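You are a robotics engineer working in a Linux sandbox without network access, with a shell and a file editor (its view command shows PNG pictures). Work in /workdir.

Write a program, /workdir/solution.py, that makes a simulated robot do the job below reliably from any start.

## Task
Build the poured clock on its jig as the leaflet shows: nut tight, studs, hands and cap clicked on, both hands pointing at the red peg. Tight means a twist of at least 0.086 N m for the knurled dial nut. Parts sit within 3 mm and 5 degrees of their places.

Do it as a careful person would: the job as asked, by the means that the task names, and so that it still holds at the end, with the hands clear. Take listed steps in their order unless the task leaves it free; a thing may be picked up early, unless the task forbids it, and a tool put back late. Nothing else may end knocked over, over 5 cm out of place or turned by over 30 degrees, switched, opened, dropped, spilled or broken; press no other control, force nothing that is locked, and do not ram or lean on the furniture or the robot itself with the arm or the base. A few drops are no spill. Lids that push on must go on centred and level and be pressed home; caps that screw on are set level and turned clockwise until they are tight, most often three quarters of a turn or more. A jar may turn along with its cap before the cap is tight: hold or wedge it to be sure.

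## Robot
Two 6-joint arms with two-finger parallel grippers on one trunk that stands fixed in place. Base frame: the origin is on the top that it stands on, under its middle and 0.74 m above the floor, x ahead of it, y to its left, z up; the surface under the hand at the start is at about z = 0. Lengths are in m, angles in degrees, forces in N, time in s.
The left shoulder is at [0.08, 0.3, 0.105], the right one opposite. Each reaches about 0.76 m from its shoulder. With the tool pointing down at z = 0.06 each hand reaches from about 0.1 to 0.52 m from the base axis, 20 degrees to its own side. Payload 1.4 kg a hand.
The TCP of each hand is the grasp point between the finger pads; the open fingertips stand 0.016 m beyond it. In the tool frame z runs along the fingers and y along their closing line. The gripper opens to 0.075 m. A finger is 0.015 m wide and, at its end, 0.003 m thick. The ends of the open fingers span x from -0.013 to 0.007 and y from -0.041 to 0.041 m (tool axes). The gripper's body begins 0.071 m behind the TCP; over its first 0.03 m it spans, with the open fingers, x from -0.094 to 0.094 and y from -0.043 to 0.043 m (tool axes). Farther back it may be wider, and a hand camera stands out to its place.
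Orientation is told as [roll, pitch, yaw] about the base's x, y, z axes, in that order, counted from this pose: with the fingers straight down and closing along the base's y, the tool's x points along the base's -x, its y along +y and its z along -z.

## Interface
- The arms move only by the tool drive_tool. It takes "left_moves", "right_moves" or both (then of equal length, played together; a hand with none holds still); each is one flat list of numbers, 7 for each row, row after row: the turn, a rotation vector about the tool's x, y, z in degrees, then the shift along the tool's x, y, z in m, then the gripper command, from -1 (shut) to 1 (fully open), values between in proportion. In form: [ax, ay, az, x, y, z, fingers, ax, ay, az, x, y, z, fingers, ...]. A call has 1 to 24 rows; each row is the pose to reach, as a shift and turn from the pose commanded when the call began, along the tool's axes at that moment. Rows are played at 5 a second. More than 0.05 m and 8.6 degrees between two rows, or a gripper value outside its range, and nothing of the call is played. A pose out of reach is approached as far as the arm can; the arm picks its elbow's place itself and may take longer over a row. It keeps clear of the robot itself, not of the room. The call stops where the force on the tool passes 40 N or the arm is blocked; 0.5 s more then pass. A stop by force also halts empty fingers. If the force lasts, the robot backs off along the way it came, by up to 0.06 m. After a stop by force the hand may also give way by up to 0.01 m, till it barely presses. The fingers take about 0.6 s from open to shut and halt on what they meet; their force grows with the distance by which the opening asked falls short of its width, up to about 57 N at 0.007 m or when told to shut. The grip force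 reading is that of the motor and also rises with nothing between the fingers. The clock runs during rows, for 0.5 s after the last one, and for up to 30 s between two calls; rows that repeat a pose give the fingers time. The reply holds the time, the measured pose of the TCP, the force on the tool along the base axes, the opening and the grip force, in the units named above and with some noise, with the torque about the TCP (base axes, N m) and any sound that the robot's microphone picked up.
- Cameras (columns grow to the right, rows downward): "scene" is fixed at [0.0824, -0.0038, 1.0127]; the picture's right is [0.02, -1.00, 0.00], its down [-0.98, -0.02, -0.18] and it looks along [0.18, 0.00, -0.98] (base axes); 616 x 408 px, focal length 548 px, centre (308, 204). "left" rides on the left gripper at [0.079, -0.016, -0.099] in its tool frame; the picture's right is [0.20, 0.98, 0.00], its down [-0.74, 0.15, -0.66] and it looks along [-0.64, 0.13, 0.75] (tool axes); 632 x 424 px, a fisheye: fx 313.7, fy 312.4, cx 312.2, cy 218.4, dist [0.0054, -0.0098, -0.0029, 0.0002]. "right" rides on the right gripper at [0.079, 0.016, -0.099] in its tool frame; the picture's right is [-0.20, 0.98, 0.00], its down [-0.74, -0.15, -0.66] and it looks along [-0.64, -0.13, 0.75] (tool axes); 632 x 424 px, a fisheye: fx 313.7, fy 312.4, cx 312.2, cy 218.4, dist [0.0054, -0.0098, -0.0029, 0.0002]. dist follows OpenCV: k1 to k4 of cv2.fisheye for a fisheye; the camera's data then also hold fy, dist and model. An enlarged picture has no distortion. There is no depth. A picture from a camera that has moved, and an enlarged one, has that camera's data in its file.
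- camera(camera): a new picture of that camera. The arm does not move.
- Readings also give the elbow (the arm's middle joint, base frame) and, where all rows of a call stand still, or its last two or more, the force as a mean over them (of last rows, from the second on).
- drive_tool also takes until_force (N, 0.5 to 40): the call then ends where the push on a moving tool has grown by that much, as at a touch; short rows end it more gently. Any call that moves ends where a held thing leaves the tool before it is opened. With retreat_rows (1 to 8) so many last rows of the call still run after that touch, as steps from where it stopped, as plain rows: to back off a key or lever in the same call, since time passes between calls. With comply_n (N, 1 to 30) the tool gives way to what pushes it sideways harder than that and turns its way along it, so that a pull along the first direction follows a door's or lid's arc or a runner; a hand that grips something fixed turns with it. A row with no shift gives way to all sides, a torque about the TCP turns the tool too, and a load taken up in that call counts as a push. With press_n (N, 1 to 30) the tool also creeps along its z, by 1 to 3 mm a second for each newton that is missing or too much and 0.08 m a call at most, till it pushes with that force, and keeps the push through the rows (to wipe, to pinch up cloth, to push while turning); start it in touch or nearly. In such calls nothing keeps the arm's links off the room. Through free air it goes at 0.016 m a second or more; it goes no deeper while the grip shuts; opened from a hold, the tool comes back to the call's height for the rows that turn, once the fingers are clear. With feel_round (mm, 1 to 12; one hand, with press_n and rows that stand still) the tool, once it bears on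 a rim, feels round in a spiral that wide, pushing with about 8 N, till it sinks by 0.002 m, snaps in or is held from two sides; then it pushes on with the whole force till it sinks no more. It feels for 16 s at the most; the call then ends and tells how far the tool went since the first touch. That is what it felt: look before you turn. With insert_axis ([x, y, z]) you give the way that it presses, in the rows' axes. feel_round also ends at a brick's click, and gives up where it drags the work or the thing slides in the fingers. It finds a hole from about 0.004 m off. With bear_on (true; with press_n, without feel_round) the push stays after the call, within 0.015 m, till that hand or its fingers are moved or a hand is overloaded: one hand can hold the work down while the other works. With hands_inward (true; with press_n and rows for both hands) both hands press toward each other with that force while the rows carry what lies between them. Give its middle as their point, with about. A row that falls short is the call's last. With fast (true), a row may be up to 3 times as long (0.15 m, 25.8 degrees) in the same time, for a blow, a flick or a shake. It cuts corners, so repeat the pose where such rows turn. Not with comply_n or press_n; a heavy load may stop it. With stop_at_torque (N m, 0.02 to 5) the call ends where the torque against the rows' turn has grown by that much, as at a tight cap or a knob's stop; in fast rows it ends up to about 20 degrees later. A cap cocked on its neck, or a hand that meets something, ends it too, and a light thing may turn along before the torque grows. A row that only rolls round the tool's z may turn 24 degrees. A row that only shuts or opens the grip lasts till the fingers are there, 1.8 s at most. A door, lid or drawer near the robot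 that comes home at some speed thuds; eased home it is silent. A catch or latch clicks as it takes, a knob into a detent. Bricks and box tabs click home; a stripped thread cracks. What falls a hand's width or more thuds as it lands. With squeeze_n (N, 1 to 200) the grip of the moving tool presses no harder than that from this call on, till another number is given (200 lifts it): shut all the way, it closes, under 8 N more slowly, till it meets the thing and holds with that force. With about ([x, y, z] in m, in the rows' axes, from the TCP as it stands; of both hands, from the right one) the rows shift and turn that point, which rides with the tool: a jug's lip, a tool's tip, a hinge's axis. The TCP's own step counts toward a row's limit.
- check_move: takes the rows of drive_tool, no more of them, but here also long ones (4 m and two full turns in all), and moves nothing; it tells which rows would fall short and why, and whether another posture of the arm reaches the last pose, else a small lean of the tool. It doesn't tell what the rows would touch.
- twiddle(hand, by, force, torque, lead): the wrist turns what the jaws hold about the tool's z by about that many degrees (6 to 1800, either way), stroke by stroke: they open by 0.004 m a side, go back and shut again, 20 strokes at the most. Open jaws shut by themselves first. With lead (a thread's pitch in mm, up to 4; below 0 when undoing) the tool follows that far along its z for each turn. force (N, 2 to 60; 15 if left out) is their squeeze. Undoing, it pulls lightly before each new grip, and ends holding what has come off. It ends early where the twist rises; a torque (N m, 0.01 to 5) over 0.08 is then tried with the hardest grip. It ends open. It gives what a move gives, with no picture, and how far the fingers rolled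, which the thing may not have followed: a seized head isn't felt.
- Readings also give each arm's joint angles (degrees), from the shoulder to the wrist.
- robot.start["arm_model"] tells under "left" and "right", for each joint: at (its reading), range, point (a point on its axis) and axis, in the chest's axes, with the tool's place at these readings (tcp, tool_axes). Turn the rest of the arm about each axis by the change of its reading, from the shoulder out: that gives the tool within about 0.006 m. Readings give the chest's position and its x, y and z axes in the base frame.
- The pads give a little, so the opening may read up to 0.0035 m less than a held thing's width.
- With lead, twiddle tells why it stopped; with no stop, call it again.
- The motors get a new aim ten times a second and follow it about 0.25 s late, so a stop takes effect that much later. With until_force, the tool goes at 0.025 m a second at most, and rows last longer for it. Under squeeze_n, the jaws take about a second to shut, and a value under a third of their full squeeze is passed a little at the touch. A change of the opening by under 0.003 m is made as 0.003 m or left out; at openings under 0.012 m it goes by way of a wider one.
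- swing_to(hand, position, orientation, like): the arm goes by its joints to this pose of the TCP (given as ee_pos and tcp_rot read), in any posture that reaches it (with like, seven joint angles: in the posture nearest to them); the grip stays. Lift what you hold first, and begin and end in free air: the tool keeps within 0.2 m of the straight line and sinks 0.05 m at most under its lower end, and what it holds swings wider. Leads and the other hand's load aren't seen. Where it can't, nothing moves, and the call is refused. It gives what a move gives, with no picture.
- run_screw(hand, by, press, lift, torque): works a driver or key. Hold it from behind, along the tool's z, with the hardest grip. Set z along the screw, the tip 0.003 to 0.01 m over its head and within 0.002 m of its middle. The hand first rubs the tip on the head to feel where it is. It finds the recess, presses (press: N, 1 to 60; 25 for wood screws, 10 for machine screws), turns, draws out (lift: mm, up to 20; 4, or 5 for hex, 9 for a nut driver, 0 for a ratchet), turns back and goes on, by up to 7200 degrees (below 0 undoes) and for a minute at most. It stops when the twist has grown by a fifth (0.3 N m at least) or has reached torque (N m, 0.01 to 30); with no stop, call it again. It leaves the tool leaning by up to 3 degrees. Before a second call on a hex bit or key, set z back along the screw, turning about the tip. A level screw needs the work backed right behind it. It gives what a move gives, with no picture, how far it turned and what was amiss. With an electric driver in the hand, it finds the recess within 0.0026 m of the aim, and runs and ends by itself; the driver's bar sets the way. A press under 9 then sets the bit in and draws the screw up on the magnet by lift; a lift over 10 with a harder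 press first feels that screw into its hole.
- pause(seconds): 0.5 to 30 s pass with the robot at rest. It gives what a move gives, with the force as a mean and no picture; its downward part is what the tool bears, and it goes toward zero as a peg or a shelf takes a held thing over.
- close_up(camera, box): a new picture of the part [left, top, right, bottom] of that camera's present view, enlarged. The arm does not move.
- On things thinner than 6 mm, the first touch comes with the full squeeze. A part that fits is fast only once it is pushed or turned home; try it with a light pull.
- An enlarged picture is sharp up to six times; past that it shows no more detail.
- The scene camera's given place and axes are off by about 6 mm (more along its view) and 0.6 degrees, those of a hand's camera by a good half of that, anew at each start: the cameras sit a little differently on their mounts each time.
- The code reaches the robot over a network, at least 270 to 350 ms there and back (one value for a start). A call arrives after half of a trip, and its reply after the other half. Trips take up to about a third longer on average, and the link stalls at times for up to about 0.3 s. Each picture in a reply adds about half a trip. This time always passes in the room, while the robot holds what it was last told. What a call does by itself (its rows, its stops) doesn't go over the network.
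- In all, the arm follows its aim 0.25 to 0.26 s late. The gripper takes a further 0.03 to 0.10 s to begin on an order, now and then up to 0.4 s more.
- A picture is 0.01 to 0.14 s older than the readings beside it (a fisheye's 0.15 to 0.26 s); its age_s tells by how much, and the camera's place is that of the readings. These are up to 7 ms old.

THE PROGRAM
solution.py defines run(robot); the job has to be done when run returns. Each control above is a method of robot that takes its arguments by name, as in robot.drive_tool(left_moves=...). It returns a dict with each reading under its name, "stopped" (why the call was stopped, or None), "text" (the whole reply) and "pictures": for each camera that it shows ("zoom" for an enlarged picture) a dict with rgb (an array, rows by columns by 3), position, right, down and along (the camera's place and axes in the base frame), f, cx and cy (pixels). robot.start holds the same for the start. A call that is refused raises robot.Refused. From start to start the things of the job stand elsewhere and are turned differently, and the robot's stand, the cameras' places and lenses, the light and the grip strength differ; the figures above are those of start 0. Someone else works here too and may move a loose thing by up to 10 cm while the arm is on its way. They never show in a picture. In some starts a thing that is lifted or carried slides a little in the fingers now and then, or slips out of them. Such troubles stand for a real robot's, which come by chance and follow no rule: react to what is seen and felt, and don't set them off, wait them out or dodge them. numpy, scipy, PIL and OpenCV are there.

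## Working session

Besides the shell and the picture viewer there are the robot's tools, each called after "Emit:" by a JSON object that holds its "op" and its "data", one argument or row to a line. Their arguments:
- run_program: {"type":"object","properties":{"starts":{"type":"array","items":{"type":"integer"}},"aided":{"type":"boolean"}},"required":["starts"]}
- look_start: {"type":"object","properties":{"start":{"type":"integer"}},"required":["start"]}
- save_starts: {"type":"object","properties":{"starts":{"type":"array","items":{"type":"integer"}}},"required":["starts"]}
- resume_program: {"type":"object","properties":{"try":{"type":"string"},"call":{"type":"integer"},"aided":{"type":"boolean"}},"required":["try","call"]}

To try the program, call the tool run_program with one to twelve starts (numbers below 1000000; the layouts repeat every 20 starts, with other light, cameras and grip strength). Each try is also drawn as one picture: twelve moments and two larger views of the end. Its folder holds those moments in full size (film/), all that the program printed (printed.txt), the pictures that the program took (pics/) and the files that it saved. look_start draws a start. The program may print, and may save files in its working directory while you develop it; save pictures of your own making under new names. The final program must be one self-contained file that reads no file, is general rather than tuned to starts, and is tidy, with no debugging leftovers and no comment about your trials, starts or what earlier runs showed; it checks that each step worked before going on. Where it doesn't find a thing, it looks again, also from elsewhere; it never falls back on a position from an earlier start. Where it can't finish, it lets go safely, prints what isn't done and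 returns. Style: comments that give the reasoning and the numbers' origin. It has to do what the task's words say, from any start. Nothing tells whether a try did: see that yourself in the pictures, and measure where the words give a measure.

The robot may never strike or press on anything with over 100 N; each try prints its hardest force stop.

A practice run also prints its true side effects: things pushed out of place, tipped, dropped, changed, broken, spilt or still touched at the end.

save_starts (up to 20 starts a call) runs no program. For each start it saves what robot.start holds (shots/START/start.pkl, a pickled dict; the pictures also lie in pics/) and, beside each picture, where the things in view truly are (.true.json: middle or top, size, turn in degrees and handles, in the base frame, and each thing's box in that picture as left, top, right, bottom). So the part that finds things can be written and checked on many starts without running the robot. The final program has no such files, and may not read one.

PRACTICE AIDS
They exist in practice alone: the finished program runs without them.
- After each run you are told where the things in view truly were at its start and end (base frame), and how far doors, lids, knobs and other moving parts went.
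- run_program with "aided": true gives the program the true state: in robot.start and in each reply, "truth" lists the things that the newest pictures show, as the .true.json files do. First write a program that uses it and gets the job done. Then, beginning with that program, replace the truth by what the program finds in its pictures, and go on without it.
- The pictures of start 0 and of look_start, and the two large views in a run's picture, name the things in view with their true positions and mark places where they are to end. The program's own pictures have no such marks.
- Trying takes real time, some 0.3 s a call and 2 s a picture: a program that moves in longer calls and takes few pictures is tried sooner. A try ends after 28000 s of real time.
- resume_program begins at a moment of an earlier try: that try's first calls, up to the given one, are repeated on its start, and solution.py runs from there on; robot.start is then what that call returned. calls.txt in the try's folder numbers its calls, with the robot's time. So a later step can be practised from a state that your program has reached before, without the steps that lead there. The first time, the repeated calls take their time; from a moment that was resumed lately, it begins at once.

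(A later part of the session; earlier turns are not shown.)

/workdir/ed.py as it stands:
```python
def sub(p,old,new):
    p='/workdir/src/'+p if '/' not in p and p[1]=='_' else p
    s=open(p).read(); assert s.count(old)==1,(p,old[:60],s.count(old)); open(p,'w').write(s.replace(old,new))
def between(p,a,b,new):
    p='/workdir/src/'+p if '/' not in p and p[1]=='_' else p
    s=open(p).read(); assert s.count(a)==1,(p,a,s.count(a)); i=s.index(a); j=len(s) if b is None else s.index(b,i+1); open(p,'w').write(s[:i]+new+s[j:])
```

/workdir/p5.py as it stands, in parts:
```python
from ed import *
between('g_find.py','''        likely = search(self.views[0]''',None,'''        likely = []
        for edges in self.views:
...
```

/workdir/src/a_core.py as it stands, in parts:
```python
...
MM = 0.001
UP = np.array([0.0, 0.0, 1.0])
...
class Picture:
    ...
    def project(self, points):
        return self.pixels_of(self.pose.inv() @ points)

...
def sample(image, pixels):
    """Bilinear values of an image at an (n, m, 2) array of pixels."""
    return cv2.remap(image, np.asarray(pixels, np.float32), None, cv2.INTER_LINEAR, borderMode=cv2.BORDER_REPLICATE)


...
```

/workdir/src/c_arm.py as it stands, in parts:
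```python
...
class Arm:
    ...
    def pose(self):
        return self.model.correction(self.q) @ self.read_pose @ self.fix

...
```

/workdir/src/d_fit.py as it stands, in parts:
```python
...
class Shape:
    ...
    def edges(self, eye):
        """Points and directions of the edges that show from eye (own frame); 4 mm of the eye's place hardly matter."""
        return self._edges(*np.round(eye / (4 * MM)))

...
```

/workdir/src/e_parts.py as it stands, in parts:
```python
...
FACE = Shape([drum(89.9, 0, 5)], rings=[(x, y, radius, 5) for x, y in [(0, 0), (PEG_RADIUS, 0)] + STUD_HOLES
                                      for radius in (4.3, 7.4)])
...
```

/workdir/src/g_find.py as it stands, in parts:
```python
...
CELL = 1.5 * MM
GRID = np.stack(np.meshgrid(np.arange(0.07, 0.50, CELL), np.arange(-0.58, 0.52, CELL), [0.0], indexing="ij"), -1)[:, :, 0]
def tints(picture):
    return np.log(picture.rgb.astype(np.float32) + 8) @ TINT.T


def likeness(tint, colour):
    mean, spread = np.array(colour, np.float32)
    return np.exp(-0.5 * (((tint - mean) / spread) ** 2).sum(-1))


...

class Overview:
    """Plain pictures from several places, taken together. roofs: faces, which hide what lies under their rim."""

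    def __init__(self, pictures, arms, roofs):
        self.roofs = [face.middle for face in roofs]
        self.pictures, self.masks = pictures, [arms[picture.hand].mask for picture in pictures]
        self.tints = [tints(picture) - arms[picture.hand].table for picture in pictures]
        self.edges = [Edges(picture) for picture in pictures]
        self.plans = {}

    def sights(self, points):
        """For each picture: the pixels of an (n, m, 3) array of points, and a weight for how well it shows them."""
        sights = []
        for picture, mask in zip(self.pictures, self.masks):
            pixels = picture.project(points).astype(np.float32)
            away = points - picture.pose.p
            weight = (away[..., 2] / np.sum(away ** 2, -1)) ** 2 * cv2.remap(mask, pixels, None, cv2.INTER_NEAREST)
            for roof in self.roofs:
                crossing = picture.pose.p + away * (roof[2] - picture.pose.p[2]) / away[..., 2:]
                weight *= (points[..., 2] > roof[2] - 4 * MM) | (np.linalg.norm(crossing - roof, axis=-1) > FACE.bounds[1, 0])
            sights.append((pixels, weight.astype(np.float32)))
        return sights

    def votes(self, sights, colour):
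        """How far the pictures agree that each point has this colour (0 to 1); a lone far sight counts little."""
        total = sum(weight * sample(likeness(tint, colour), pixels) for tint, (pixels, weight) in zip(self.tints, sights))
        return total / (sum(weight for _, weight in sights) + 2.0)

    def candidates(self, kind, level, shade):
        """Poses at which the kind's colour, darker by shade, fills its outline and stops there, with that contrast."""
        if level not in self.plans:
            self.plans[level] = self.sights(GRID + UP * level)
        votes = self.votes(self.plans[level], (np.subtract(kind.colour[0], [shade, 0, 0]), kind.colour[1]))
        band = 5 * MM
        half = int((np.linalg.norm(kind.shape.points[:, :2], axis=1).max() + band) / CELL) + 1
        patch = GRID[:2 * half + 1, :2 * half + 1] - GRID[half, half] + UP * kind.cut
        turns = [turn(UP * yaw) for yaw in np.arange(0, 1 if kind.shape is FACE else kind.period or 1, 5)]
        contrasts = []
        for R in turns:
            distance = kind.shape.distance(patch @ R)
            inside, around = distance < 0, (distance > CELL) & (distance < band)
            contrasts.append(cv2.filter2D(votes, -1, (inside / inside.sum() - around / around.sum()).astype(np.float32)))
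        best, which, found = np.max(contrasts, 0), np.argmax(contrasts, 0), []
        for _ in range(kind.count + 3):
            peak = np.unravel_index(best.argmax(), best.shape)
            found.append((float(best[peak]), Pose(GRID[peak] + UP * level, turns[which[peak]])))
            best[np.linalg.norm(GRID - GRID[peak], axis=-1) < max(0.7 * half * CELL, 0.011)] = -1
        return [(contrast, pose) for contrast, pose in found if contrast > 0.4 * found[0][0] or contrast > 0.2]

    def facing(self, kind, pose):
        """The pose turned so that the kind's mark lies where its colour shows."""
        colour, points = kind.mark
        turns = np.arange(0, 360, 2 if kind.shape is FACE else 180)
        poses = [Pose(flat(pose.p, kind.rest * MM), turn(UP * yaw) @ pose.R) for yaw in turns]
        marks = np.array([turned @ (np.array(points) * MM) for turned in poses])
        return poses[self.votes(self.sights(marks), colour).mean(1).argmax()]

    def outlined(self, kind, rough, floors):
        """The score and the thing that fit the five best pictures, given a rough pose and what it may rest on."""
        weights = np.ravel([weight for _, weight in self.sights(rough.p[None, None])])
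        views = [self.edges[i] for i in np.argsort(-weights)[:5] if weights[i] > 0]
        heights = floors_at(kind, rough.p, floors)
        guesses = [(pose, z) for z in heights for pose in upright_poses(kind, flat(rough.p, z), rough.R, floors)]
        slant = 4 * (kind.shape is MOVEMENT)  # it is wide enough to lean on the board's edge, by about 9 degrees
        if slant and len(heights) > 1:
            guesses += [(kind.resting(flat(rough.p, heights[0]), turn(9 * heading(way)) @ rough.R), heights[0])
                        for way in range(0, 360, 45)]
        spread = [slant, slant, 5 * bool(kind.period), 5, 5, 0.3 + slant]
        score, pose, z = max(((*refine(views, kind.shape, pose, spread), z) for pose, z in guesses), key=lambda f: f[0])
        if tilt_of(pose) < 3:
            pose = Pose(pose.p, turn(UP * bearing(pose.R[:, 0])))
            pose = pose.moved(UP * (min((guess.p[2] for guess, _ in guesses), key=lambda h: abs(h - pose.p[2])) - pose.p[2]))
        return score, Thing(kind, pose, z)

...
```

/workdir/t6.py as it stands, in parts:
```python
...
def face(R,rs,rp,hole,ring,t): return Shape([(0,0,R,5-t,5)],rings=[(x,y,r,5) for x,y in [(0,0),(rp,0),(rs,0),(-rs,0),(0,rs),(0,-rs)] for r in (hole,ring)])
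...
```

```bash
cd /workdir && sed -n 1,131p src/d_fit.py; sed -n 160,263p src/d_fit.py
```

```text
# ---------------------------------------------------------------- fitting outlines to pictures

class Shape:
    """A part's edges in its own frame, given in mm.

    turned: upright bodies of revolution (x, y, [(radius, z), ...] from the bottom up);
    blocks: convex prisms (corners anticlockwise, bottom, top);
    rings: circles (x, y, radius, z) such as the mouths of holes; lines: open polylines;
    cushion: a square box with rounded edges (half width, height, radius), of which only the outline shows clearly.
    """

    def __init__(self, turned=(), blocks=(), rings=(), lines=(), cushion=None, spacing=1.0):
        self.turned = [(np.array([x, y, 0]) * MM, np.array(profile) * MM) for x, y, profile in turned]
        self.blocks = [(np.array(corners) * MM, low * MM, high * MM) for corners, low, high in blocks]
        self.spacing = spacing * MM
        lines = [np.array(points) * MM for points in lines]
        for corners, low, high in self.blocks:
            lines += [np.array([(*c, z) for c in [*corners, corners[0]]]) for z in (low, high)]
            lines += [np.array([(*c, low), (*c, high)]) for c in corners]
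        pieces = [self._along(a, b) for points in lines for a, b in zip(points, points[1:])]
        pieces += [self._ring(*np.array(ring) * MM) for ring in rings]
        # A blunt corner of a profile shows only where it is the outline: where just one of its faces is in sight.
        self.blunt, self.cones = [], []
        for axis, profile in self.turned:
            normals = np.vstack([(0, -1), unit(np.diff(profile, axis=0))[:, ::-1] * [1, -1], (0, 1)])
            self.cones += [(axis, *cone) for cone in zip(profile, profile[1:], normals[1:]) if cone[2][0] > 0.05]
            for corner, below, above in zip(profile, normals, normals[1:]):
                ring = self._ring(*axis[:2], *corner)
                if below @ above < 0.65:
                    pieces.append(ring)
                else:
                    out = np.cross(ring[:, 3:], UP)
                    self.blunt.append((ring, *(out * normal[0] + UP * normal[1] for normal in (below, above))))
        self.sharp = np.vstack(pieces)
        self.points = np.vstack([self.sharp] + [ring for ring, _, _ in self.blunt])[:, :3]
        self.rounding = 0.0
        if cushion:
            half, height, self.rounding = np.array(cushion) * MM
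            box = np.array([[-half, -half, 0], [half, half, height]])
            self.core = box + [[self.rounding], [-self.rounding]]
            ends = np.array(list(itertools.product(*self.core.T)))
            self.spine = np.vstack([self._along(a, b) for a, b in itertools.combinations(ends, 2) if sum(a != b) == 1])
            self.points = np.vstack([self.points, self.spine[:, :3] + self.rounding * np.sign(self.spine[:, :3] - box.mean(0))])
        self.bounds = np.array([self.points.min(0), self.points.max(0)])

    def _along(self, a, b):
        count = max(int(round(length(np.subtract(b, a)) / self.spacing)), 1)
        points = a + np.outer((np.arange(count) + 0.5) / count, np.subtract(b, a))
        return np.c_[points, np.tile(unit(np.subtract(b, a)), (count, 1))]

    def _ring(self, x, y, radius, z):
        a = np.linspace(0, 2 * np.pi, max(int(2 * np.pi * radius / self.spacing), 8), endpoint=False)
        return np.c_[x + radius * np.cos(a), y + radius * np.sin(a), z + 0 * a, -np.sin(a), np.cos(a), 0 * a]

    def distance(self, points):
        """Roughly how far the points (own frame) lie outside the shape; below 0 inside it."""
        x, y, z = np.moveaxis(points, -1, 0)
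        solids = []
        for axis, profile in self.turned:
            radius = np.interp(z, profile[:, 1], profile[:, 0])
            solids.append(np.max([np.hypot(x - axis[0], y - axis[1]) - radius, profile[0, 1] - z, z - profile[-1, 1]], 0))
        for corners, low, high in self.blocks:
            sides = zip(corners, unit(np.roll(corners, -1, 0) - corners))
            solids.append(np.max([along[1] * (x - a[0]) - along[0] * (y - a[1]) for a, along in sides] + [low - z, z - high], 0))
        if self.rounding:
            solids.append(np.linalg.norm(points - np.clip(points, *self.core), axis=-1) - self.rounding)
        return np.min(solids, 0)

    def hides(self, points, eye, skin=0.05 * MM):
        """Which points the shape hides from the eye (own frame)."""
        if not (self.turned or self.blocks):
            return np.zeros(len(points), bool)
        return (self.distance(sight_lines(points, eye, self.bounds + [[-MM], [MM]])) < -skin).any(1)

    def edges(self, eye):
        """Points and directions of the edges that show from eye (own frame); 4 mm of the eye's place hardly matter."""
        return self._edges(*np.round(eye / (4 * MM)))

    @functools.lru_cache(400)
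    def _edges(self, *steps):
        eye, pieces = np.array(steps) * 4 * MM, [self.sharp]
        for ring, below, above in self.blunt:
            sight = eye - ring[:, :3]
            pieces.append(ring[np.sum(sight * below, 1) * np.sum(sight * above, 1) < 0])
        for axis, low, high, normal in self.cones:
            toward = eye - axis
            cosine = (low[0] - normal[1] / normal[0] * (toward[2] - low[1])) / max(length(toward[:2]), 1e-6)
            for sign in (-1, 1) if abs(cosine) < 1 else ():
                out = heading(bearing(toward) + sign * np.degrees(np.arccos(cosine)))
                pieces.append(self._along(axis + low[0] * out + low[1] * UP, axis + high[0] * out + high[1] * UP))
        if self.rounding:
            out = self.rounding * unit(np.cross(self.spine[:, 3:], eye - self.spine[:, :3]))
            pieces += [self.spine + sign * np.c_[out, 0 * out] for sign in (1, -1)]
        edges = np.vstack(pieces)
        edges = edges[~self.hides(edges[:, :3], eye)]
        return edges[:, :3], edges[:, 3:]


def sight_lines(points, eye, bounds):
    """Points along the way from each point to the eye, spread over the stretch that lies within a box."""
    way = unit(eye - points)
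    crossings = (bounds[:, None] - points) / np.where(np.abs(way) < 1e-6, 1e-6, way)
    enter = np.maximum(crossings.min(0).max(1), 0.3 * MM)
    leave = np.maximum(crossings.max(0).min(1), enter)
    steps = enter[:, None] + (leave - enter)[:, None] * np.linspace(0, 1, 36) ** 1.5
    return points[:, None] + way[:, None] * steps[..., None]


# The fingers in the tool frame, measured in close-ups. The edge on the camera's side is straight.
TIP_Z, TIP_NEAR, TIP_FAR = 16 * MM, 6 * MM, -4.4 * MM
# By the height over the tip: the far edge, which ramps away at 45 degrees and then flares, and the thickness.
FINGER_PROFILE = np.array([(0, -4.4, 2.6), (16, -20, 5.6), (36, -40, 12), (54, -58, 20), (64, -78, 25), (70, -96, 25)]) * MM


def finger_section(up):
    return (np.interp(up, FINGER_PROFILE[:, 0], FINGER_PROFILE[:, column]) for column in (1, 2))


def behind_fingers(points, eye, opening, margin=0.5 * MM):
    """Which points the fingers or the gripper's body hide from the eye (tool frame)."""
    bounds = np.array([[-0.094, -0.06, -0.09], [0.013, 0.06, TIP_Z + margin]])
    x, y, z = np.moveaxis(sight_lines(points, eye, bounds), -1, 0)
    up = TIP_Z - z
    across = np.abs(y) - opening / 2
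    far, thickness = finger_section(up)
    finger = (up > -margin) & (x < TIP_NEAR + margin) & (x > far - margin) & (across > -margin) & (across < thickness + margin)
    return (finger | ((z < margin - 0.071) & (x < 0.012 + margin) & (x > -0.094) & (np.abs(y) < 0.043 + margin))).any(1)



    def scores(self, pixels, normals, shifts, blur):
        """How well the outline lies along edges (0 for chance, near 1 for all of it) at each pixel shift."""
        if blur not in self.blurred:
            self.blurred[blur] = cv2.GaussianBlur(self.field, (0, 0), blur)
        doubled = np.c_[normals[:, 0] ** 2 - normals[:, 1] ** 2, 2 * normals[:, 0] * normals[:, 1]]
        found = sample(self.blurred[blur], shifts[:, None] + pixels)
        return np.einsum("snc,nc->s", found, doubled) / max(len(pixels), 1)

    def offsets(self, pixels, normals, reach):
        """Pixels along each normal to the best edge near by, and how distinct that edge is (0 to 1)."""
        steps = np.arange(-reach - 1.5, reach + 2, 0.5)
        profile = sample(self.image, pixels[:, None] + normals[:, None] * steps[:, None])
        slope = np.linalg.norm(profile[:, 2:] - profile[:, :-2], axis=2)
        peaks = np.zeros_like(slope[:, 1:-1])
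        middle = slope[:, 1:-1]
        is_peak = (middle >= slope[:, :-2]) & (middle >= slope[:, 2:])
        peaks[is_peak] = np.sqrt(middle[is_peak])
        best = np.argmax(peaks * np.exp(-0.7 * (steps[2:-2] / reach) ** 2), 1)
        rows = np.arange(len(best))
        before, top, after = (slope[rows, best + i] for i in range(3))
        refined = 0.25 * (before - after) / np.minimum(before - 2 * top + after, -1e-6)
        return steps[2:-2][best] + np.clip(refined, -0.25, 0.25), is_peak[rows, best] * top ** 2 / (top ** 2 + self.floor ** 2)


def nudged(pose, change):
    """A pose turned about its own origin (degrees) and shifted (mm), both along the base axes."""
    return Pose(pose.p + change[3:] * MM, turn(change[:3]) @ pose.R)


CHANCE = 0.2  # the score that an outline can get where there is no such thing


def search(edges, shape, poses, reach, hidden_by=(), rise=0.0):
    """Try each pose shifted in the picture by up to reach; returns the best place of each, likeliest first.

    rise: how unsure the height is, compared with the level place.
    """
    picture, found = edges.picture, []
    for pose in poses:
        _, pixels, normals = edges.outline(shape, pose, hidden_by)
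        if len(pixels) < 12:
            continue
        thinned = slice(None, None, max(len(pixels) // 120, 1))
        middle = picture.project(pose.p)
        radius = reach * picture.focal[0] / length(pose.p - picture.pose.p)
        step = max(int(round(radius / 22)), 2)
        grid = np.arange(-(radius // step), radius // step + 1) * step
        shifts = np.stack(np.meshgrid(grid, grid), -1).reshape(-1, 2)
        shifts = shifts[np.linalg.norm(shifts, axis=1) <= radius]
        scores = edges.scores(pixels[thinned], normals[thinned], shifts, step * 0.8)
        ray = picture.pose.R @ picture.rays(middle + shifts[scores.argmax()])
        weighted = flat(ray * (rise ** 2 + 1e-4), ray[2])
        place = picture.pose.p + ray * (weighted @ (pose.p - picture.pose.p)) / (weighted @ ray)
        found.append(((scores.max() - CHANCE / 2) * len(pixels), Pose(place, pose.R)))
    return [pose for _, pose in sorted(found, key=lambda entry: -entry[0])]


FAR_REACHES = (40, 30, 20, 14, 9, 6, 4, 3, 2.5)  # pixels within which an edge is sought, round after round


def refine(views, shape, pose, spread, hidden_by=(), reaches=FAR_REACHES[4:], frame=np.eye(3)):
    """Least squares of a shape's pose on the edges of one or more pictures; returns (score, pose).

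    spread: how far the pose may be off, in degrees about and mm along the axes of frame.
    """
    basis = np.vstack([np.c_[frame, 0 * frame], np.c_[0 * frame, frame]]) * np.array(spread, float)
    first, state = pose, np.zeros(6)
    for reach in reaches:
        rows = []
        for edges in views:
            points, pixels, normals = edges.outline(shape, pose, hidden_by)
            if len(points) < 6:
                continue
            offsets, weights = edges.offsets(pixels, normals, reach)
            motions = [np.radians(np.cross(b[:3], points - pose.p)) + b[3:] * MM for b in basis.T]
            slope = [100 * np.sum((edges.picture.project(points + 0.01 * m) - pixels) * normals, 1) for m in motions]
            rows.append(np.c_[np.transpose(slope), offsets, weights])
        if not rows:
            return 0.0, pose
        rows, step = np.vstack(rows), np.zeros(6)
        slope, offsets, weights = rows[:, :6], rows[:, 6], rows[:, 7]
        for _ in range(6):
            # Neighbouring points err together, so each counts as if good to 2 pixels only.
            trust = weights / (1 + ((offsets - slope @ step) / (0.3 * reach)) ** 2) ** 2 / 2.0 ** 2
            step = np.linalg.solve(slope.T * trust @ slope + np.eye(6), slope.T * trust @ offsets - state)
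        state += step
        pose = nudged(first, basis @ state)
    outlines = [(edges, *edges.outline(shape, pose, hidden_by)[1:]) for edges in views]
    total = sum(len(pixels) * edges.scores(pixels, normals, np.zeros((1, 2)), 0.7)[0]
                for edges, pixels, normals in outlines if len(pixels))
    return float(total / max(sum(len(pixels) for _, pixels, _ in outlines), 12)), pose


def explained(edges, shape, score, pose, hidden_by):
    """How much edge a fit explains. The score alone would take a stud with its stem up for an upright one."""
    return (score - CHANCE) * len(edges.outline(shape, pose, hidden_by)[1])


def fit(edges, shape, poses, reach, spread, hidden_by=()):
    """The best (score, pose) of a shape in one picture, starting from rough poses that are good to reach."""
    starts = search(edges, shape, poses, reach, hidden_by, spread[5] / spread[3])
    fits = [refine([edges], shape, pose, spread, hidden_by) for pose in starts[:5]]
    return max(fits, key=lambda entry: explained(edges, shape, *entry, hidden_by), default=(0.0, poses[0]))
```

```bash
cd /workdir && cat > e1.py <<'E'
from ed import *
between('g_find.py','class Overview:','        band = 5 * MM','''class Overview:
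    """Plain pictures from several places, taken together. roofs: faces, which hide what lies under their rim.

    Whatever is derived from a picture is large, so it is made when it is needed rather than kept.
    """

    def __init__(self, pictures, arms, roofs):
        self.pictures, self.arms, self.roofs = pictures, arms, [face.middle for face in roofs]
        self.edges = functools.lru_cache(8)(Edges)

    def sight(self, picture, points):
        """The pixels of an (n, m, 3) array of points, and a weight for how well the picture shows them."""
        pixels, away = picture.project(points).astype(np.float32), points - picture.pose.p
        weight = (away[..., 2] / np.sum(away ** 2, -1)) ** 2 * cv2.remap(self.arms[picture.hand].mask, pixels, None, cv2.INTER_NEAREST)
        for roof in self.roofs:
            crossing = picture.pose.p + away * (roof[2] - picture.pose.p[2]) / away[..., 2:]
            weight *= (points[..., 2] > roof[2] - 4 * MM) | (np.linalg.norm(crossing - roof, axis=-1) > FACE.bounds[1, 0])
        return pixels, weight.astype(np.float32)

    def votes(self, points, colour):
        """How far the pictures agree that each point has this colour (0 to 1); a lone far sight counts little."""
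        total, weights = 0.0, 2.0
        for picture in self.pictures:
            pixels, weight = self.sight(picture, points)
            total += weight * sample(likeness(tints(picture) - self.arms[picture.hand].table, colour), pixels)
            weights += weight
        return total / weights

    def candidates(self, kind, level, shade):
        """Poses at which the kind's colour, darker by shade, fills its outline and stops there, with that contrast."""
        votes = self.votes(GRID + UP * level, (np.subtract(kind.colour[0], [shade, 0, 0]), kind.colour[1]))
''')
sub('g_find.py','self.votes(self.sights(marks), colour)','self.votes(marks, colour)')
sub('g_find.py','''np.ravel([weight for _, weight in self.sights(rough.p[None, None])])
        views = [self.edges[i] for''','''np.ravel([self.sight(picture, rough.p[None, None])[1] for picture in self.pictures])
        views = [self.edges(self.pictures[i]) for''')
E
python3 e1.py; grep -n "band = 5" -B2 -A2 src/g_find.py; grep -n "sights\|\.tints\|\.plans" src/*.py;  python3 t47.py 044_start40
```

```text
160-        """Poses at which the kind's colour, darker by shade, fills its outline and stops there, with that contrast."""
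161-        votes = self.votes(GRID + UP * level, (np.subtract(kind.colour[0], [shade, 0, 0]), kind.colour[1]))
162:        band = 5 * MM
163-        half = int((np.linalg.norm(kind.shape.points[:, :2], axis=1).max() + band) / CELL) + 1
164-        patch = GRID[:2 * half + 1, :2 * half + 1] - GRID[half, half] + UP * kind.cut
import (91, 96)
tracks (110, 110) 7586 0
bundle (112, 148) 2
sort (192, 360) 23
face [[301.6, 239.2, 31.0]] 1
movement [[385.5, -183.3, 9.0]] 2
washer [[308.9, -249.9, 16.0]] 1
minute hand [[350.1, -303.9, 16.0]] 2
hour hand [[373.8, -248.7, 16.0]] 2
nut [[255.6, -335.8, 9.0]] 3
stud [[248.7, -240.0, 17.5], [247.9, -198.1, 17.5], [247.2, -156.0, 17.5], [275.6, -306.3, 13.6]] 12
cap [[346.3, -338.6, 9.0]] 3
```

```bash
cd /workdir && cat > e1.py <<'E'
from ed import *
between('g_find.py','        contrasts = []\n','        for _ in range(kind.count + 3):','''        best, which, found = np.full(votes.shape, -1.0), np.zeros(votes.shape, int), []
        for index, R in enumerate(turns):
            distance = kind.shape.distance(patch @ R)
            inside, around = distance < 0, (distance > CELL) & (distance < band)
            contrast = cv2.filter2D(votes, -1, (inside / inside.sum() - around / around.sum()).astype(np.float32))
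            best, which = np.maximum(best, contrast), np.where(contrast > best, index, which)
''')
E
python3 e1.py; python3 t47.py 044_start40 | head -5; N=9 python3 sm.py -6 | cut -c1-130 | grep -v "^   "
```

```text
import (91, 96)
tracks (110, 110) 7586 0
bundle (112, 148) 2
sort (188, 215) 25
face [[301.6, 239.2, 31.0]] 1
044_start40 DONE [595]

044_start42 DONE [1344]
 [100] movement 0: laid [-0.2 -0.4 2.6] [0.2 0.3 5.6]
 [162] face 2: line up 0.36 [327.8 -29.7 38. ] [ 0.6 -1.6 -39.5] [-0.6 -0.1 -0.5]
 [164] face 2: line up 0.38 [327.7 -28.8 38. ] [ -0.6 -0.2 -38.4] [ 0. -0. 0.2]
 [392] stud 10: spot stud 0.17 [ 242.6 -310.6 16. ] 90.00 [ 0.1 1.8 -0. ]
 [394] stud 10: hold stud -0.09 [-0. -0.1 -0. ] [ 0. -0.5 -0.2]
 [408] stud 10: NOTE free posture 0.47 0.85 [ 245.6 -158.3 14.2] 3.26 113.73
 [413] stud 10: spot stud 0.52 [ 243. -160.1 17.5] 0.00 [-0.8 -1.1 -0. ]
 [417] stud 10: spot stud 0.40 [ 242. -159.5 17.5] 0.00 [-0.9 0.5 -0. ]
 [419] stud 10: hold stud 0.23 [-0. 0.2 -0.1] [-0.5 0.8 0. ]
044_start47 DONE [1110]
 [371] stud 10: LOST the right arm does not get to its place
 [425] stud 10: posture stud 0.06 0.06 [ 160.5 -254.2 4.6] 0.00 [-1.9 -9.7 -0. ] -45.34
 [425] stud 10: NOTE free posture 0.06 0.10 [ 157. -271.1 46.1] 15.87 -38.05
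 [615] stud 10: plan stud inf
 [777] stud 12: posture stud 0.25 0.21 [266.5 376.3 7. ] 90.00 [2.4 2.6 2.4] 11.51
 [777] stud 12: NOTE free posture 0.27 0.44 [274.2 377.6 0.4] 64.08 47.95
 [783] stud 12: posture stud 0.12 0.18 [ 229.5 -214.1 13.6] 0.00 [ 2.9 -0.2 0. ] -16.24
 [783] stud 12: NOTE free posture 0.41 0.17 [ 233. -219.4 10.8] 117.10 40.54
 [789] stud 12: posture stud 0.25 0.26 [ 230.2 -182. 16. ] 90.00 [ 2.1 -2.2 2.4] 19.80
044_start50 NOT DONE [80]

044_start56 DONE [679]
 [159] face 2: line up 0.44 [263.6 47.2 38. ] [ 0.8 -0.5 -39.1] [-0. -0. 0.1]
 [166] face 2: hold face 0.27 [-0.1 0. -0.3] [ 0.6 0.3 -0.1]
 [166] face 2: NOTE slid face 0.43 [-2.9 0.9 0.7] [-1.1 2.1 -2.6]
 [168] face 2: hold face 0.42 [-0.1 0.3 0. ] [ 0.1 0.1 -0.3]
 [174] face 2: hold face 0.40 [-0.1 0.2 -0. ] [-0.2 -0.2 -0. ]
 [412] stud 10: spot stud 0.44 [ 193.5 -261.1 16.1] 90.00 [ 0.2 -1.1 0.1]
044_start64 DONE [800]
 [97] movement 0: LOST the seat of the movement is not where it was
 [183] movement 0: follow jig 0.01 0.65 [-100. 0.7 0. ]
 [575] stud 12: plan stud inf
```

```bash
cd /workdir && cat src/i_steps.py
```

```text
# ---------------------------------------------------------------- mounting a part

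def line_up(bench, arm, seat, mark, height):
    """Bring the load to a height over its seat, and return the seat as it is seen from here.

    mark is a thing that is fixed to the seat. Both it and the load are measured in the same picture, so that
    the arm's own errors cancel.
    """
    for _ in range(3):
        edges = bench.look(arm, [arm.load] + [mark], 3 * MM)
        beside = [thing for thing in bench.fixed if thing.kind.name != "board"]
        bench.check_hold(arm, edges, beside)
        hidden_by = [arm.load] + [thing for thing in beside if thing.kind is not mark.kind]
        score, pose = fit(edges, mark.shape, [mark.pose], 4 * MM, [0, 0, mark.shape is JIG, 2, 2, 0], hidden_by)
        if score < SEEN:
            raise Lost(f"the seat of the {arm.load.kind.name} is not where it was")
        seat, mark.pose = pose @ mark.pose.inv() @ seat, pose
        goal = seat @ arm.load.held.inv()
        miss = length(flat(goal.p - arm.pose.p))
        note("line up", score, seat.p * 1000, (goal.p - arm.pose.p) * 1000, turn_of(goal.R @ arm.pose.R.T))
        if miss > 0.3 * MM:
            arm.go(goal.moved(UP * height), shake=0.4)
        if miss < 1.5 * MM:
            break
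    return seat


def feel_round(arm, _):
    """The robot's own search, for a hub whose bore has caught the shaft: circling only drags that round the shaft."""
    arm.drive(([0.0] * 6 + [arm.fingers]) * 3, press_n=3, feel_round=3, insert_axis=(-UP @ arm.read_pose.R).tolist())
    arm.aim = None


def sinks(arm, seat, height, searches):
    """Lower the load to a height over its seat, past a rim that could stop it; tells whether it got there.

    Friction leaves the hand up to 1.5 mm high; each height is chosen 3.5 mm or more under its rim.
    """
    goal = (seat @ arm.load.held.inv()).moved(UP * height)

    def is_down():
        return arm.pose.p[2] - goal.p[2] < 2.1 * MM
    arm.go(goal, stride=1.5 * MM, touch=True, shake=0.3)
    note("sink", height * 1000, (arm.pose.p - goal.p) * 1000, arm.reading("wrist_force"))
    if not is_down() and arm.pose.p[2] - goal.p[2] < 3.5 * MM:
        arm.go(goal.moved(-UP * 1.5 * MM), touch=True, shake=0.3)
        note("  circled nudge", (arm.pose.p - goal.p) * 1000, arm.reading("wrist_force"))
    for seek in searches:
        if not is_down():
            # Bearing on the rim with 2 mm of command, about 4 N, the part can slide.
            arm.go(bearing_on := Pose(flat(goal.p, arm.pose.p[2] - 2 * MM), goal.R), touch=True)
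            seek(arm, bearing_on)
            arm.go(goal, stride=1.5 * MM, touch=True, shake=0.3)
            note("  circled " + seek.__name__, height * 1000, (arm.pose.p - goal.p) * 1000, arm.reading("wrist_force"))
    return is_down() and length(flat(arm.pose.p - goal.p)) < 2.5 * MM  # farther out it has slid down beside its pin


def lay(bench, arm, goal):
    """Set the load down; past its last rim nothing can hold it up."""
    arm.go(goal.moved(-UP * 0.5 * MM), stride=1.5 * MM, touch=True, shake=0.3)
    note("laid", (arm.pose.p - goal.p) * 1000, arm.reading("wrist_force"))
    return True


def lay_face(bench, arm, goal):
    """The pinch lets the face tilt, so its peg hole can be left on the peg's tip, 8 mm up: then it is swung to and fro."""
    face = arm.load
    seat = goal @ face.held
    for swing in (0, 2, -2, 4, -4):
        lay(bench, arm, about(seat.p, UP * swing) @ goal)
        bench.check_hold(arm)
        note("face flat", face.pose.p * 1000, tilt_of(face.pose), (face.pose @ [PEG_RADIUS * MM, 0, 0])[2] * 1000)
        if max(face.pose.p[2], (face.pose @ [PEG_RADIUS * MM, 0, 0])[2]) < seat.p[2] + 4 * MM:
            return True
    return False


def press(bench, arm, goal):
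    """Press the load home; tells whether it snapped.

    That takes about 15 N, and the soft arm gives 2 N for each mm of command. From 25 N on, a push on a stud would
    tip the face over the jig's posts.
    """
    for depth in np.arange(1, 17, 1.25) * MM:
        if not bench.cell.unsnapped or arm.reading("wrist_force")[2] > 21 or arm.pose.p[2] < goal.p[2] - 3 * MM:
            break
        arm.go(goal.moved(-UP * depth), touch=True)
    note("pressed", depth * 1000, arm.reading("wrist_force"), (arm.pose.p - goal.p) * 1000, int(not bench.cell.unsnapped))
    return not bench.cell.unsnapped


def point_and_press(bench, arm, goal):
    """A hand cannot be turned once it is home, so its blade gets a last look while the hub is free on the shaft."""
    hand = arm.load
    wanted = bearing((goal @ hand.held).R[:, 0])
    for _ in range(3):
        bench.check_hold(arm, hidden_by=bench.mounted("face"))
        error = wrap(bearing(hand.pose.R[:, 0]) - wanted)
        note("blade off by", error)
        if abs(error) < 1:
            break
        goal = about(hand.pose.p, -UP * error) @ Pose(flat(arm.pose.p, goal.p[2]), arm.pose.R)
        arm.go(goal.moved(UP * 1.5 * MM), touch=True, shake=0.3)
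    return press(bench, arm, goal)


def mount(bench, name, seat, mark, looks, rims, finish):
    """Fetch a part, put it on its seat and see that it sits there.

    looks: the heights (mm) at which it is lined up; rims: the further heights that it has to sink to.
    """
    arm, seat = bench.fetch(name, [seat @ Pose(R=turn(UP * yaw)) for yaw in range(0, 360, KINDS[name].period or 15)])
    thing, bench.cell.unsnapped = arm.load, 1
    arm.travel((seat @ thing.held.inv()).moved(UP * (looks[0] + 2) * MM), shake=0.4)
    # Only a part that is held for pressing stays put in the fingers under the 8 N of the robot's own search.
    searches = {press: [circle, feel_round], point_and_press: [feel_round]}.get(finish, [circle])
    for _ in range(3):
        for height in (*looks, *rims):
            if height != looks[0] and not sinks(arm, seat, height * MM, searches):
                break
            if height in looks:
                seat = line_up(bench, arm, seat, mark, height * MM)
        else:
            if finish(bench, arm, seat @ thing.held.inv()):
                bench.release(arm)
                thing.pose, thing.floor = seat, seat.p[2]
                # What has snapped home is fast, even if the light leaves its outline faint.
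                bench.spot(arm, thing, 2.5 * MM, needed=SEEN if bench.cell.unsnapped else 0)
                bench.fixed.append(thing)
                return thing
        arm.go(Pose(flat(arm.pose.p, (seat @ thing.held.inv()).p[2] + (looks[0] + 4) * MM), arm.pose.R), stride=3 * MM, shake=0.4)
    raise Stuck(f"the {name} does not go onto its seat")


# ---------------------------------------------------------------- the leaflet's steps

def on_shaft(bench, height):
    """The pose at this height (mm) over the movement's underside, on its axis and facing the red peg."""
    pegged = (bench.mounted("face") or [bench.the("jig")])[0]
    return Pose(bench.the("movement").pose.p + UP * height * MM, turn(UP * bearing(pegged.pose.R[:, 0])))


def as_mark(thing, shape=None):
    return Thing(thing.kind, thing.pose, shape=shape)


def shaft_mark(bench):
    """The shaft with all that is mounted on it over the face."""
    bodies = [(0, 0, SHAFT_PROFILE)] + [drum(radius, z, z + height) for name, radius, z, height in [
        ("nut", 10.8, NUT_SEAT, 8), ("hour hand", 7.5, HOUR_SEAT, 7.6), ("minute hand", 7.5, MINUTE_SEAT, 7.6)]
        if bench.mounted(name)]
    return as_mark(bench.the("movement"), Shape(bodies, spacing=0.5))


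# Heights over the movement's underside (mm). The nut first rests on the thread's start, 4 mm over its seat.
WASHER_SEAT, FACE_SEAT, NUT_SEAT, NUT_START, HOUR_SEAT, MINUTE_SEAT, CAP_SEAT = 16, 20, 25, 29, 34, 41.7, 49.5


def mount_movement(bench):
    jig = bench.the("jig")
    mount(bench, "movement", jig.pose.moved(UP * 18 * MM), as_mark(jig), [12], [4], lay)


def mount_washer(bench):
    mount(bench, "washer", on_shaft(bench, WASHER_SEAT), as_mark(bench.the("movement")), [42, 21], [13], lay)


def mount_face(bench):
    face = mount(bench, "face", on_shaft(bench, FACE_SEAT), as_mark(bench.the("jig")), [39], [17, 10, 3], lay_face)
    bench.cell.roofs.append(face)


def start_nut(bench):
    mount(bench, "nut", on_shaft(bench, NUT_START), shaft_mark(bench), [29, 8], [0.5], lay)


def nut_strokes(bench, point):
    """The arm, lean and yaws (clockwise) of the longest stroke round the nut; an upright hand is preferred."""
    strokes = []
    for arm, lean in itertools.product(bench.cell.arms.values(), (0, 8, 16, 24)):
        planner = bench.planner(arm, bench.the("nut"))
        yaws = bearing(arm.outward(point)) + np.arange(105, -106, -7)
        for free, run in itertools.groupby(yaws, lambda yaw: planner.cost(tips_at(point, yaw, lean), 0.031) < 4):
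            strokes.append((arm, lean, list(run) if free else []))
    return max(strokes, key=lambda stroke: len(stroke[2]) - stroke[1] - 20 * length(stroke[0].outward(point)))


def nut_height(bench, arm):
    """Measure the shaft and the nut on it; returns how far the nut still stands over its seat."""
    nut, movement = bench.the("nut"), bench.the("movement")
    edges, hidden_by = bench.look(arm, [nut], 0.012), bench.mounted("face")
    poses = [movement.pose.moved(UP * z * MM) for z in np.arange(-1, 2.1, 0.5)]
    score, shaft = fit(edges, SHAFT, poses, 3 * MM, [0, 0, 0, 1, 1, 1], hidden_by + [nut])
    poses = [shaft.moved(UP * z * MM) for z in np.arange(NUT_SEAT - 1, NUT_START + 3, 0.5)]
    nut_score, nut.pose = fit(edges, NUT, poses, 0.3 * MM, [0, 0, 0, 0.1, 0.1, 1], [Thing(None, shaft, shape=SHAFT)])
    note("nut", score, nut_score, shaft.p * 1000, (nut.pose.p - shaft.p) * 1000)
    if min(score, nut_score) < SEEN:
        raise Lost("the nut is not seen on the shaft")
    return nut.pose.p[2] - shaft.p[2] - NUT_SEAT * MM


def tighten_nut(bench):
    """Turn the nut down stroke by stroke, till the twist stops the hand twice running with the nut on the face.

    The stop is set a good third over the 0.086 N m that count as tight, and goes by the twist beyond the joints'
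    friction. The nut takes six turns; the fingers stay level with its middle all the way.
    """
    nut = bench.the("nut")
    arm, lean, yaws = nut_strokes(bench, on_shaft(bench, NUT_SEAT + 2).p)
    arm, height = bench.use(arm.hand), on_shaft(bench, NUT_SEAT + 2).p[2]
    note("strokes", arm.hand, lean, yaws[0], yaws[-1])

    def grips(yaws):
        return [tips_at(flat(nut.pose.p, height), yaw, lean) for yaw in yaws]
    arm.travel(grips(yaws)[0].moved(UP * 0.016), 0.031, shake=0.3)
    nut_height(bench, arm)
    arm.go(grips(yaws)[0], stride=3 * MM, shake=0.3)
    turned, stops = 0.0, 0
    while turned < 4000:
        arm.set_fingers(0, 7, squeeze_n=nut.kind.squeeze)
        if abs(arm.width - nut.kind.width) > 3 * MM:
            raise Lost("the fingers have missed the nut")
        first = arm.pose
        # Once it has stopped, the nut is tried again with a new grip and at under half the speed.
        stroke = np.arange(yaws[0], yaws[0] - 60, -3) if stops else yaws
        stopped = arm.go(*grips(stroke[1:]), touch=True, stop_at_torque=0.12)["stopped"]
        angle = (bearing(first.R[:, 1]) - bearing(arm.pose.R[:, 1]) + 20) % 360 - 20
        turned, stops = turned + max(angle, 20), stops + 1 if stopped else 0
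        note("stroke", angle, turned, stopped, arm.reading("ft_torque"), arm.reading("wrist_force"), arm.width * 1000)
        arm.set_fingers(0.031, 4)
        if stops > 1 and nut_height(bench, arm) < 0.8 * MM:
            arm.go(arm.pose.moved(UP * 0.022), stride=6 * MM)
            return
        arm.go(*grips([yaw for yaw in yaws[::-1] if yaw > yaws[0] - angle] or yaws[:1]), shake=0.3)
    raise Trouble("the nut does not get tight")


def mount_stud(bench):
    face = bench.the("face")
    holes = [face.pose @ Pose(np.array([x, y, 5]) * MM) for x, y in STUD_HOLES]
    seat = Pose(next(hole for hole in holes if gaps(hole.p + 4 * MM * UP, bench.mounted("stud")) > 0.01).p)
    mount(bench, "stud", seat, Thing(face.kind, seat, shape=HOLE), [7.5], [1], press)


def mount_hour_hand(bench):
    mount(bench, "hour hand", on_shaft(bench, HOUR_SEAT), shaft_mark(bench), [23.5, 10.5], [1], point_and_press)


def mount_minute_hand(bench):
    mount(bench, "minute hand", on_shaft(bench, MINUTE_SEAT), shaft_mark(bench), [15.5, 9.5], [1], point_and_press)


def mount_cap(bench):
    mount(bench, "cap", on_shaft(bench, CAP_SEAT), shaft_mark(bench), [7.5], [1], press)


def read_dial(bench, *hands):
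    """Measure the face from above; returns by how many degrees each of these hands points past the peg's hole."""
    face = bench.the("face")
    arm = bench.use("right")
    bench.face_toward(arm, Thing(face.kind, on_shaft(bench, 50), shape=CAP), -4, beyond=0.03)
    edges, on_top = Edges(arm.close_up(face.pose @ FACE.points, 0)), [t for t in bench.fixed if t.pose.p[2] > face.pose.p[2]]
    for thing in (face, *hands):
        poses = [about(thing.pose.p, UP * yaw) @ thing.pose for yaw in range(-20, 21, 2)]
        hidden_by = [other for other in on_top if other.pose.p[2] > thing.pose.p[2]]
        score, thing.pose = fit(edges, thing.shape, poses, 4 * MM, [0, 0, 3, 2, 2, 0], hidden_by)
        note("dial", thing.kind.name, score, thing.pose.p * 1000, bearing(thing.pose.R[:, 0]))
        if score < SEEN:
            raise Lost(f"the {thing.kind.name} is not seen on the clock")
    shaft = bench.the("movement")
    shaft.pose = Pose(flat(face.pose.p, shaft.pose.p[2]), shaft.pose.R)
    return [wrap(bearing(hand.pose.R[:, 0]) - bearing(face.pose.R[:, 0])) for hand in hands]


def seat_afresh(bench, thing, angle):
    """Take a pressed part again, ease it up by 2.5 mm, which frees it but keeps it on its pin, turn it and press it."""
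    arm, seat = bench.use("right"), about(thing.pose.p, UP * angle) @ thing.pose
    plan = bench.planner(arm, thing).plan(thing, upright_grips(thing), lambda held: [(0, seat)])
    if plan:
        bench.grip(arm, thing, *plan[:2])
        goal = about(thing.pose.p, UP * angle) @ arm.pose
        arm.go(arm.pose.moved(UP * 2.5 * MM), goal.moved(UP * 2.5 * MM), touch=True, shake=0.3)
        press(bench, arm, goal)
        bench.release(arm)
        thing.pose = seat


def check_seat(bench):
    """See that the part pressed last has stayed home, and that a hand points at the peg.

    The peg has a degree of play in the face, so a hand that is over 3.5 degrees off the face's hole is set again.
    """
    thing = bench.fixed[-1]
    for allowed in (3.5, 3.5, 5):
        error = read_dial(bench, thing)[0] if thing.kind.period else 0
        note("hand off by", float(error), bench.cell.unsnapped)
        if abs(error) < allowed and not bench.cell.unsnapped:
            return
        if allowed < 5:
            seat_afresh(bench, thing, -error)
    raise Trouble(f"the {thing.kind.name} does not sit as it should")


def check_hands(bench):
    errors = read_dial(bench, bench.the("hour hand"), bench.the("minute hand"))
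    if max(map(abs, errors)) > 5:
        raise Trouble("a hand has turned away from the peg")


# What each step achieves, and its stages; a stage that goes wrong is begun again by itself.
STEPS = [("movement in the nest", mount_movement),
         ("washer on the shaft", mount_washer),
         ("face on the shaft and the peg", mount_face),
         ("nut tight", start_nut, tighten_nut, read_dial),
         *[(f"stud {number} clicked in", mount_stud, check_seat) for number in (1, 2, 3, 4)],
         ("hour hand clicked on, pointing at the peg", mount_hour_hand, check_seat),
         ("minute hand clicked on, pointing at the peg", mount_minute_hand, check_seat),
         ("cap clicked on, with both hands still at the peg", mount_cap, check_seat, check_hands)]


def attempt(bench, stage):
    """Do a stage; where it goes wrong, put down what is held, look round if a thing is lost, and begin again."""
    trouble = None
    for _ in range(10):
        try:
            bench.put_away()
            if isinstance(trouble, Lost):
                bench.look_round()
            return stage(bench)
        except (Lost, Stuck) as error:
            note("LOST", error)
            trouble = error
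    raise trouble


def stand_clear(cell):
    """Park both arms. A load that found no better place is lowered till it touches, and left there."""
    for arm in sorted(cell.arms.values(), key=lambda arm: abs(arm.pose.p[1])):
        with contextlib.suppress(Trouble):
            if arm.load is not None:
                arm.go(Pose(flat(arm.pose.p, TIP_Z), arm.pose.R), stride=5 * MM, touch=True, until_force=12)
                arm.load = None
                arm.set_fingers(min(arm.width + LET_GO, FULL_OPENING), 4)
        with contextlib.suppress(Trouble):
            park(arm)


def run(robot):
    cell, bench, steps = Cell(robot), None, list(STEPS)
    try:
        bench = Bench(cell)
        while steps:
            for stage in steps[0][1:]:
                attempt(bench, stage)
            steps.pop(0)
        print("The clock is built.")
    except Trouble as trouble:
        print(f"Stopped, as {trouble}. Not done: {'; '.join(step[0] for step in steps)}.")
        with contextlib.suppress(Trouble):
            if bench:
                bench.put_away()
    finally:
        stand_clear(cell)
```

```bash
cd /workdir && grep -n "LOST\|=====\|plan \|set down\|follow board" runs/044_start42/dbg.txt | cut -d: -f2- | cut -c1-125 | sed -n 9,75p
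```

```text
[215] ===== tighten_nut 4
[304] ===== stud 6
[316] plan stud 0.30 (267,-280,33 y-4 l16) 26.00 (265,-34,62 y45 l16)
[339] ===== stud 8
[348] plan stud 0.13 (244,-200,37 y25 l16) 26.00 (329,-90,62 y30 l16)
[371] ===== stud 10
[384] plan stud 6.32 (245,-322,27 y-83 l-32) 26.00 (241,-163,34 y45 l48)
[398] set down [-0.2  0.4 -0.1] [-1.3 -2.2  1.7]
[410] plan stud 0.14 (242,-161,37 y45 l16) 26.00 (385,-27,62 y45 l16)
[420] LOST the stud is not in the fingers
[498] follow board 0.73 0.73 [ 2.7 -1.9  0. ]
[506] plan stud 0.19 (246,-160,37 y30 l16) 26.00 (385,-26,62 y30 l16)
[516] LOST the stud is not in the fingers
[594] follow board 0.73 0.73 [ 2.9 -2.   0. ]
[602] plan stud 0.18 (250,-162,37 y30 l16) 26.00 (385,-26,62 y30 l16)
[612] LOST the stud is not in the fingers
[690] follow board 0.73 0.73 [ 0.8 -2.3  0. ]
[698] plan stud 0.18 (251,-163,37 y30 l16) 26.00 (385,-26,62 y30 l16)
[708] LOST the stud is not in the fingers
[786] follow board 0.73 0.73 [ 1.5 -4.3  0. ]
[794] plan stud 0.17 (252,-165,37 y30 l16) 26.00 (385,-26,62 y30 l16)
[804] LOST the stud is not in the fingers
[882] follow board 0.73 0.73 [2.4 0.4 0. ]
[890] plan stud 0.17 (257,-162,37 y30 l16) 26.00 (385,-26,62 y30 l16)
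[935] LOST the stud does not go onto its seat
[941] set down [1.3 0.6 0.7] [-0.4 -0.7  3.5]
[953] plan stud 0.14 (259,-162,37 y42 l16) 26.00 (385,-27,62 y45 l16)
[979] ===== stud 12
[991] plan stud 15.34 (388,-121,17 y105 l44) 26.00 (315,-195,28 y-45 l-32)
[1004] set down [-1.2  0.8  1.2] [1.  1.3 2.1]
[1033] plan stud 6.32 (302,-181,25 y-46 l48) 26.00 (257,-294,35 y-45 l-32)
[1047] set down [-0.6  0.9  0.5] [0.5 0.6 0.9]
[1063] plan stud 1.48 (259,-282,35 y42 l-28) 26.00 (249,-168,34 y30 l44)
[1077] set down [ 0.9  0.9 -0.2] [-1.6 -0.1  1.1]
[1090] plan stud 0.14 (258,-162,37 y29 l16) 26.00 (322,29,62 y45 l16)
[1119] ===== hour_hand 14
[1125] plan hour hand 1.33 (379,-261,29 y-19 l16) 27.00 (329,-31,72 y139 l16)
[1197] LOST the hour hand does not go onto its seat
[1203] set down [-0.7  0.1 -0.9] [ 1.  -0.4  2.1]
[1222] plan hour hand 4.34 (220,-458,20 y-116 l16) 27.00 (327,-31,72 y94 l16)
[1258] ===== minute_hand 16
[1264] plan minute hand 1.35 (351,-315,36 y-31 l16) 27.00 (328,-30,79 y139 l16)
[1301] ===== cap 18
[1314] plan cap 0.63 (328,-407,19 y-75 l16) 24.20 (325,-30,87 y49 l16)
```

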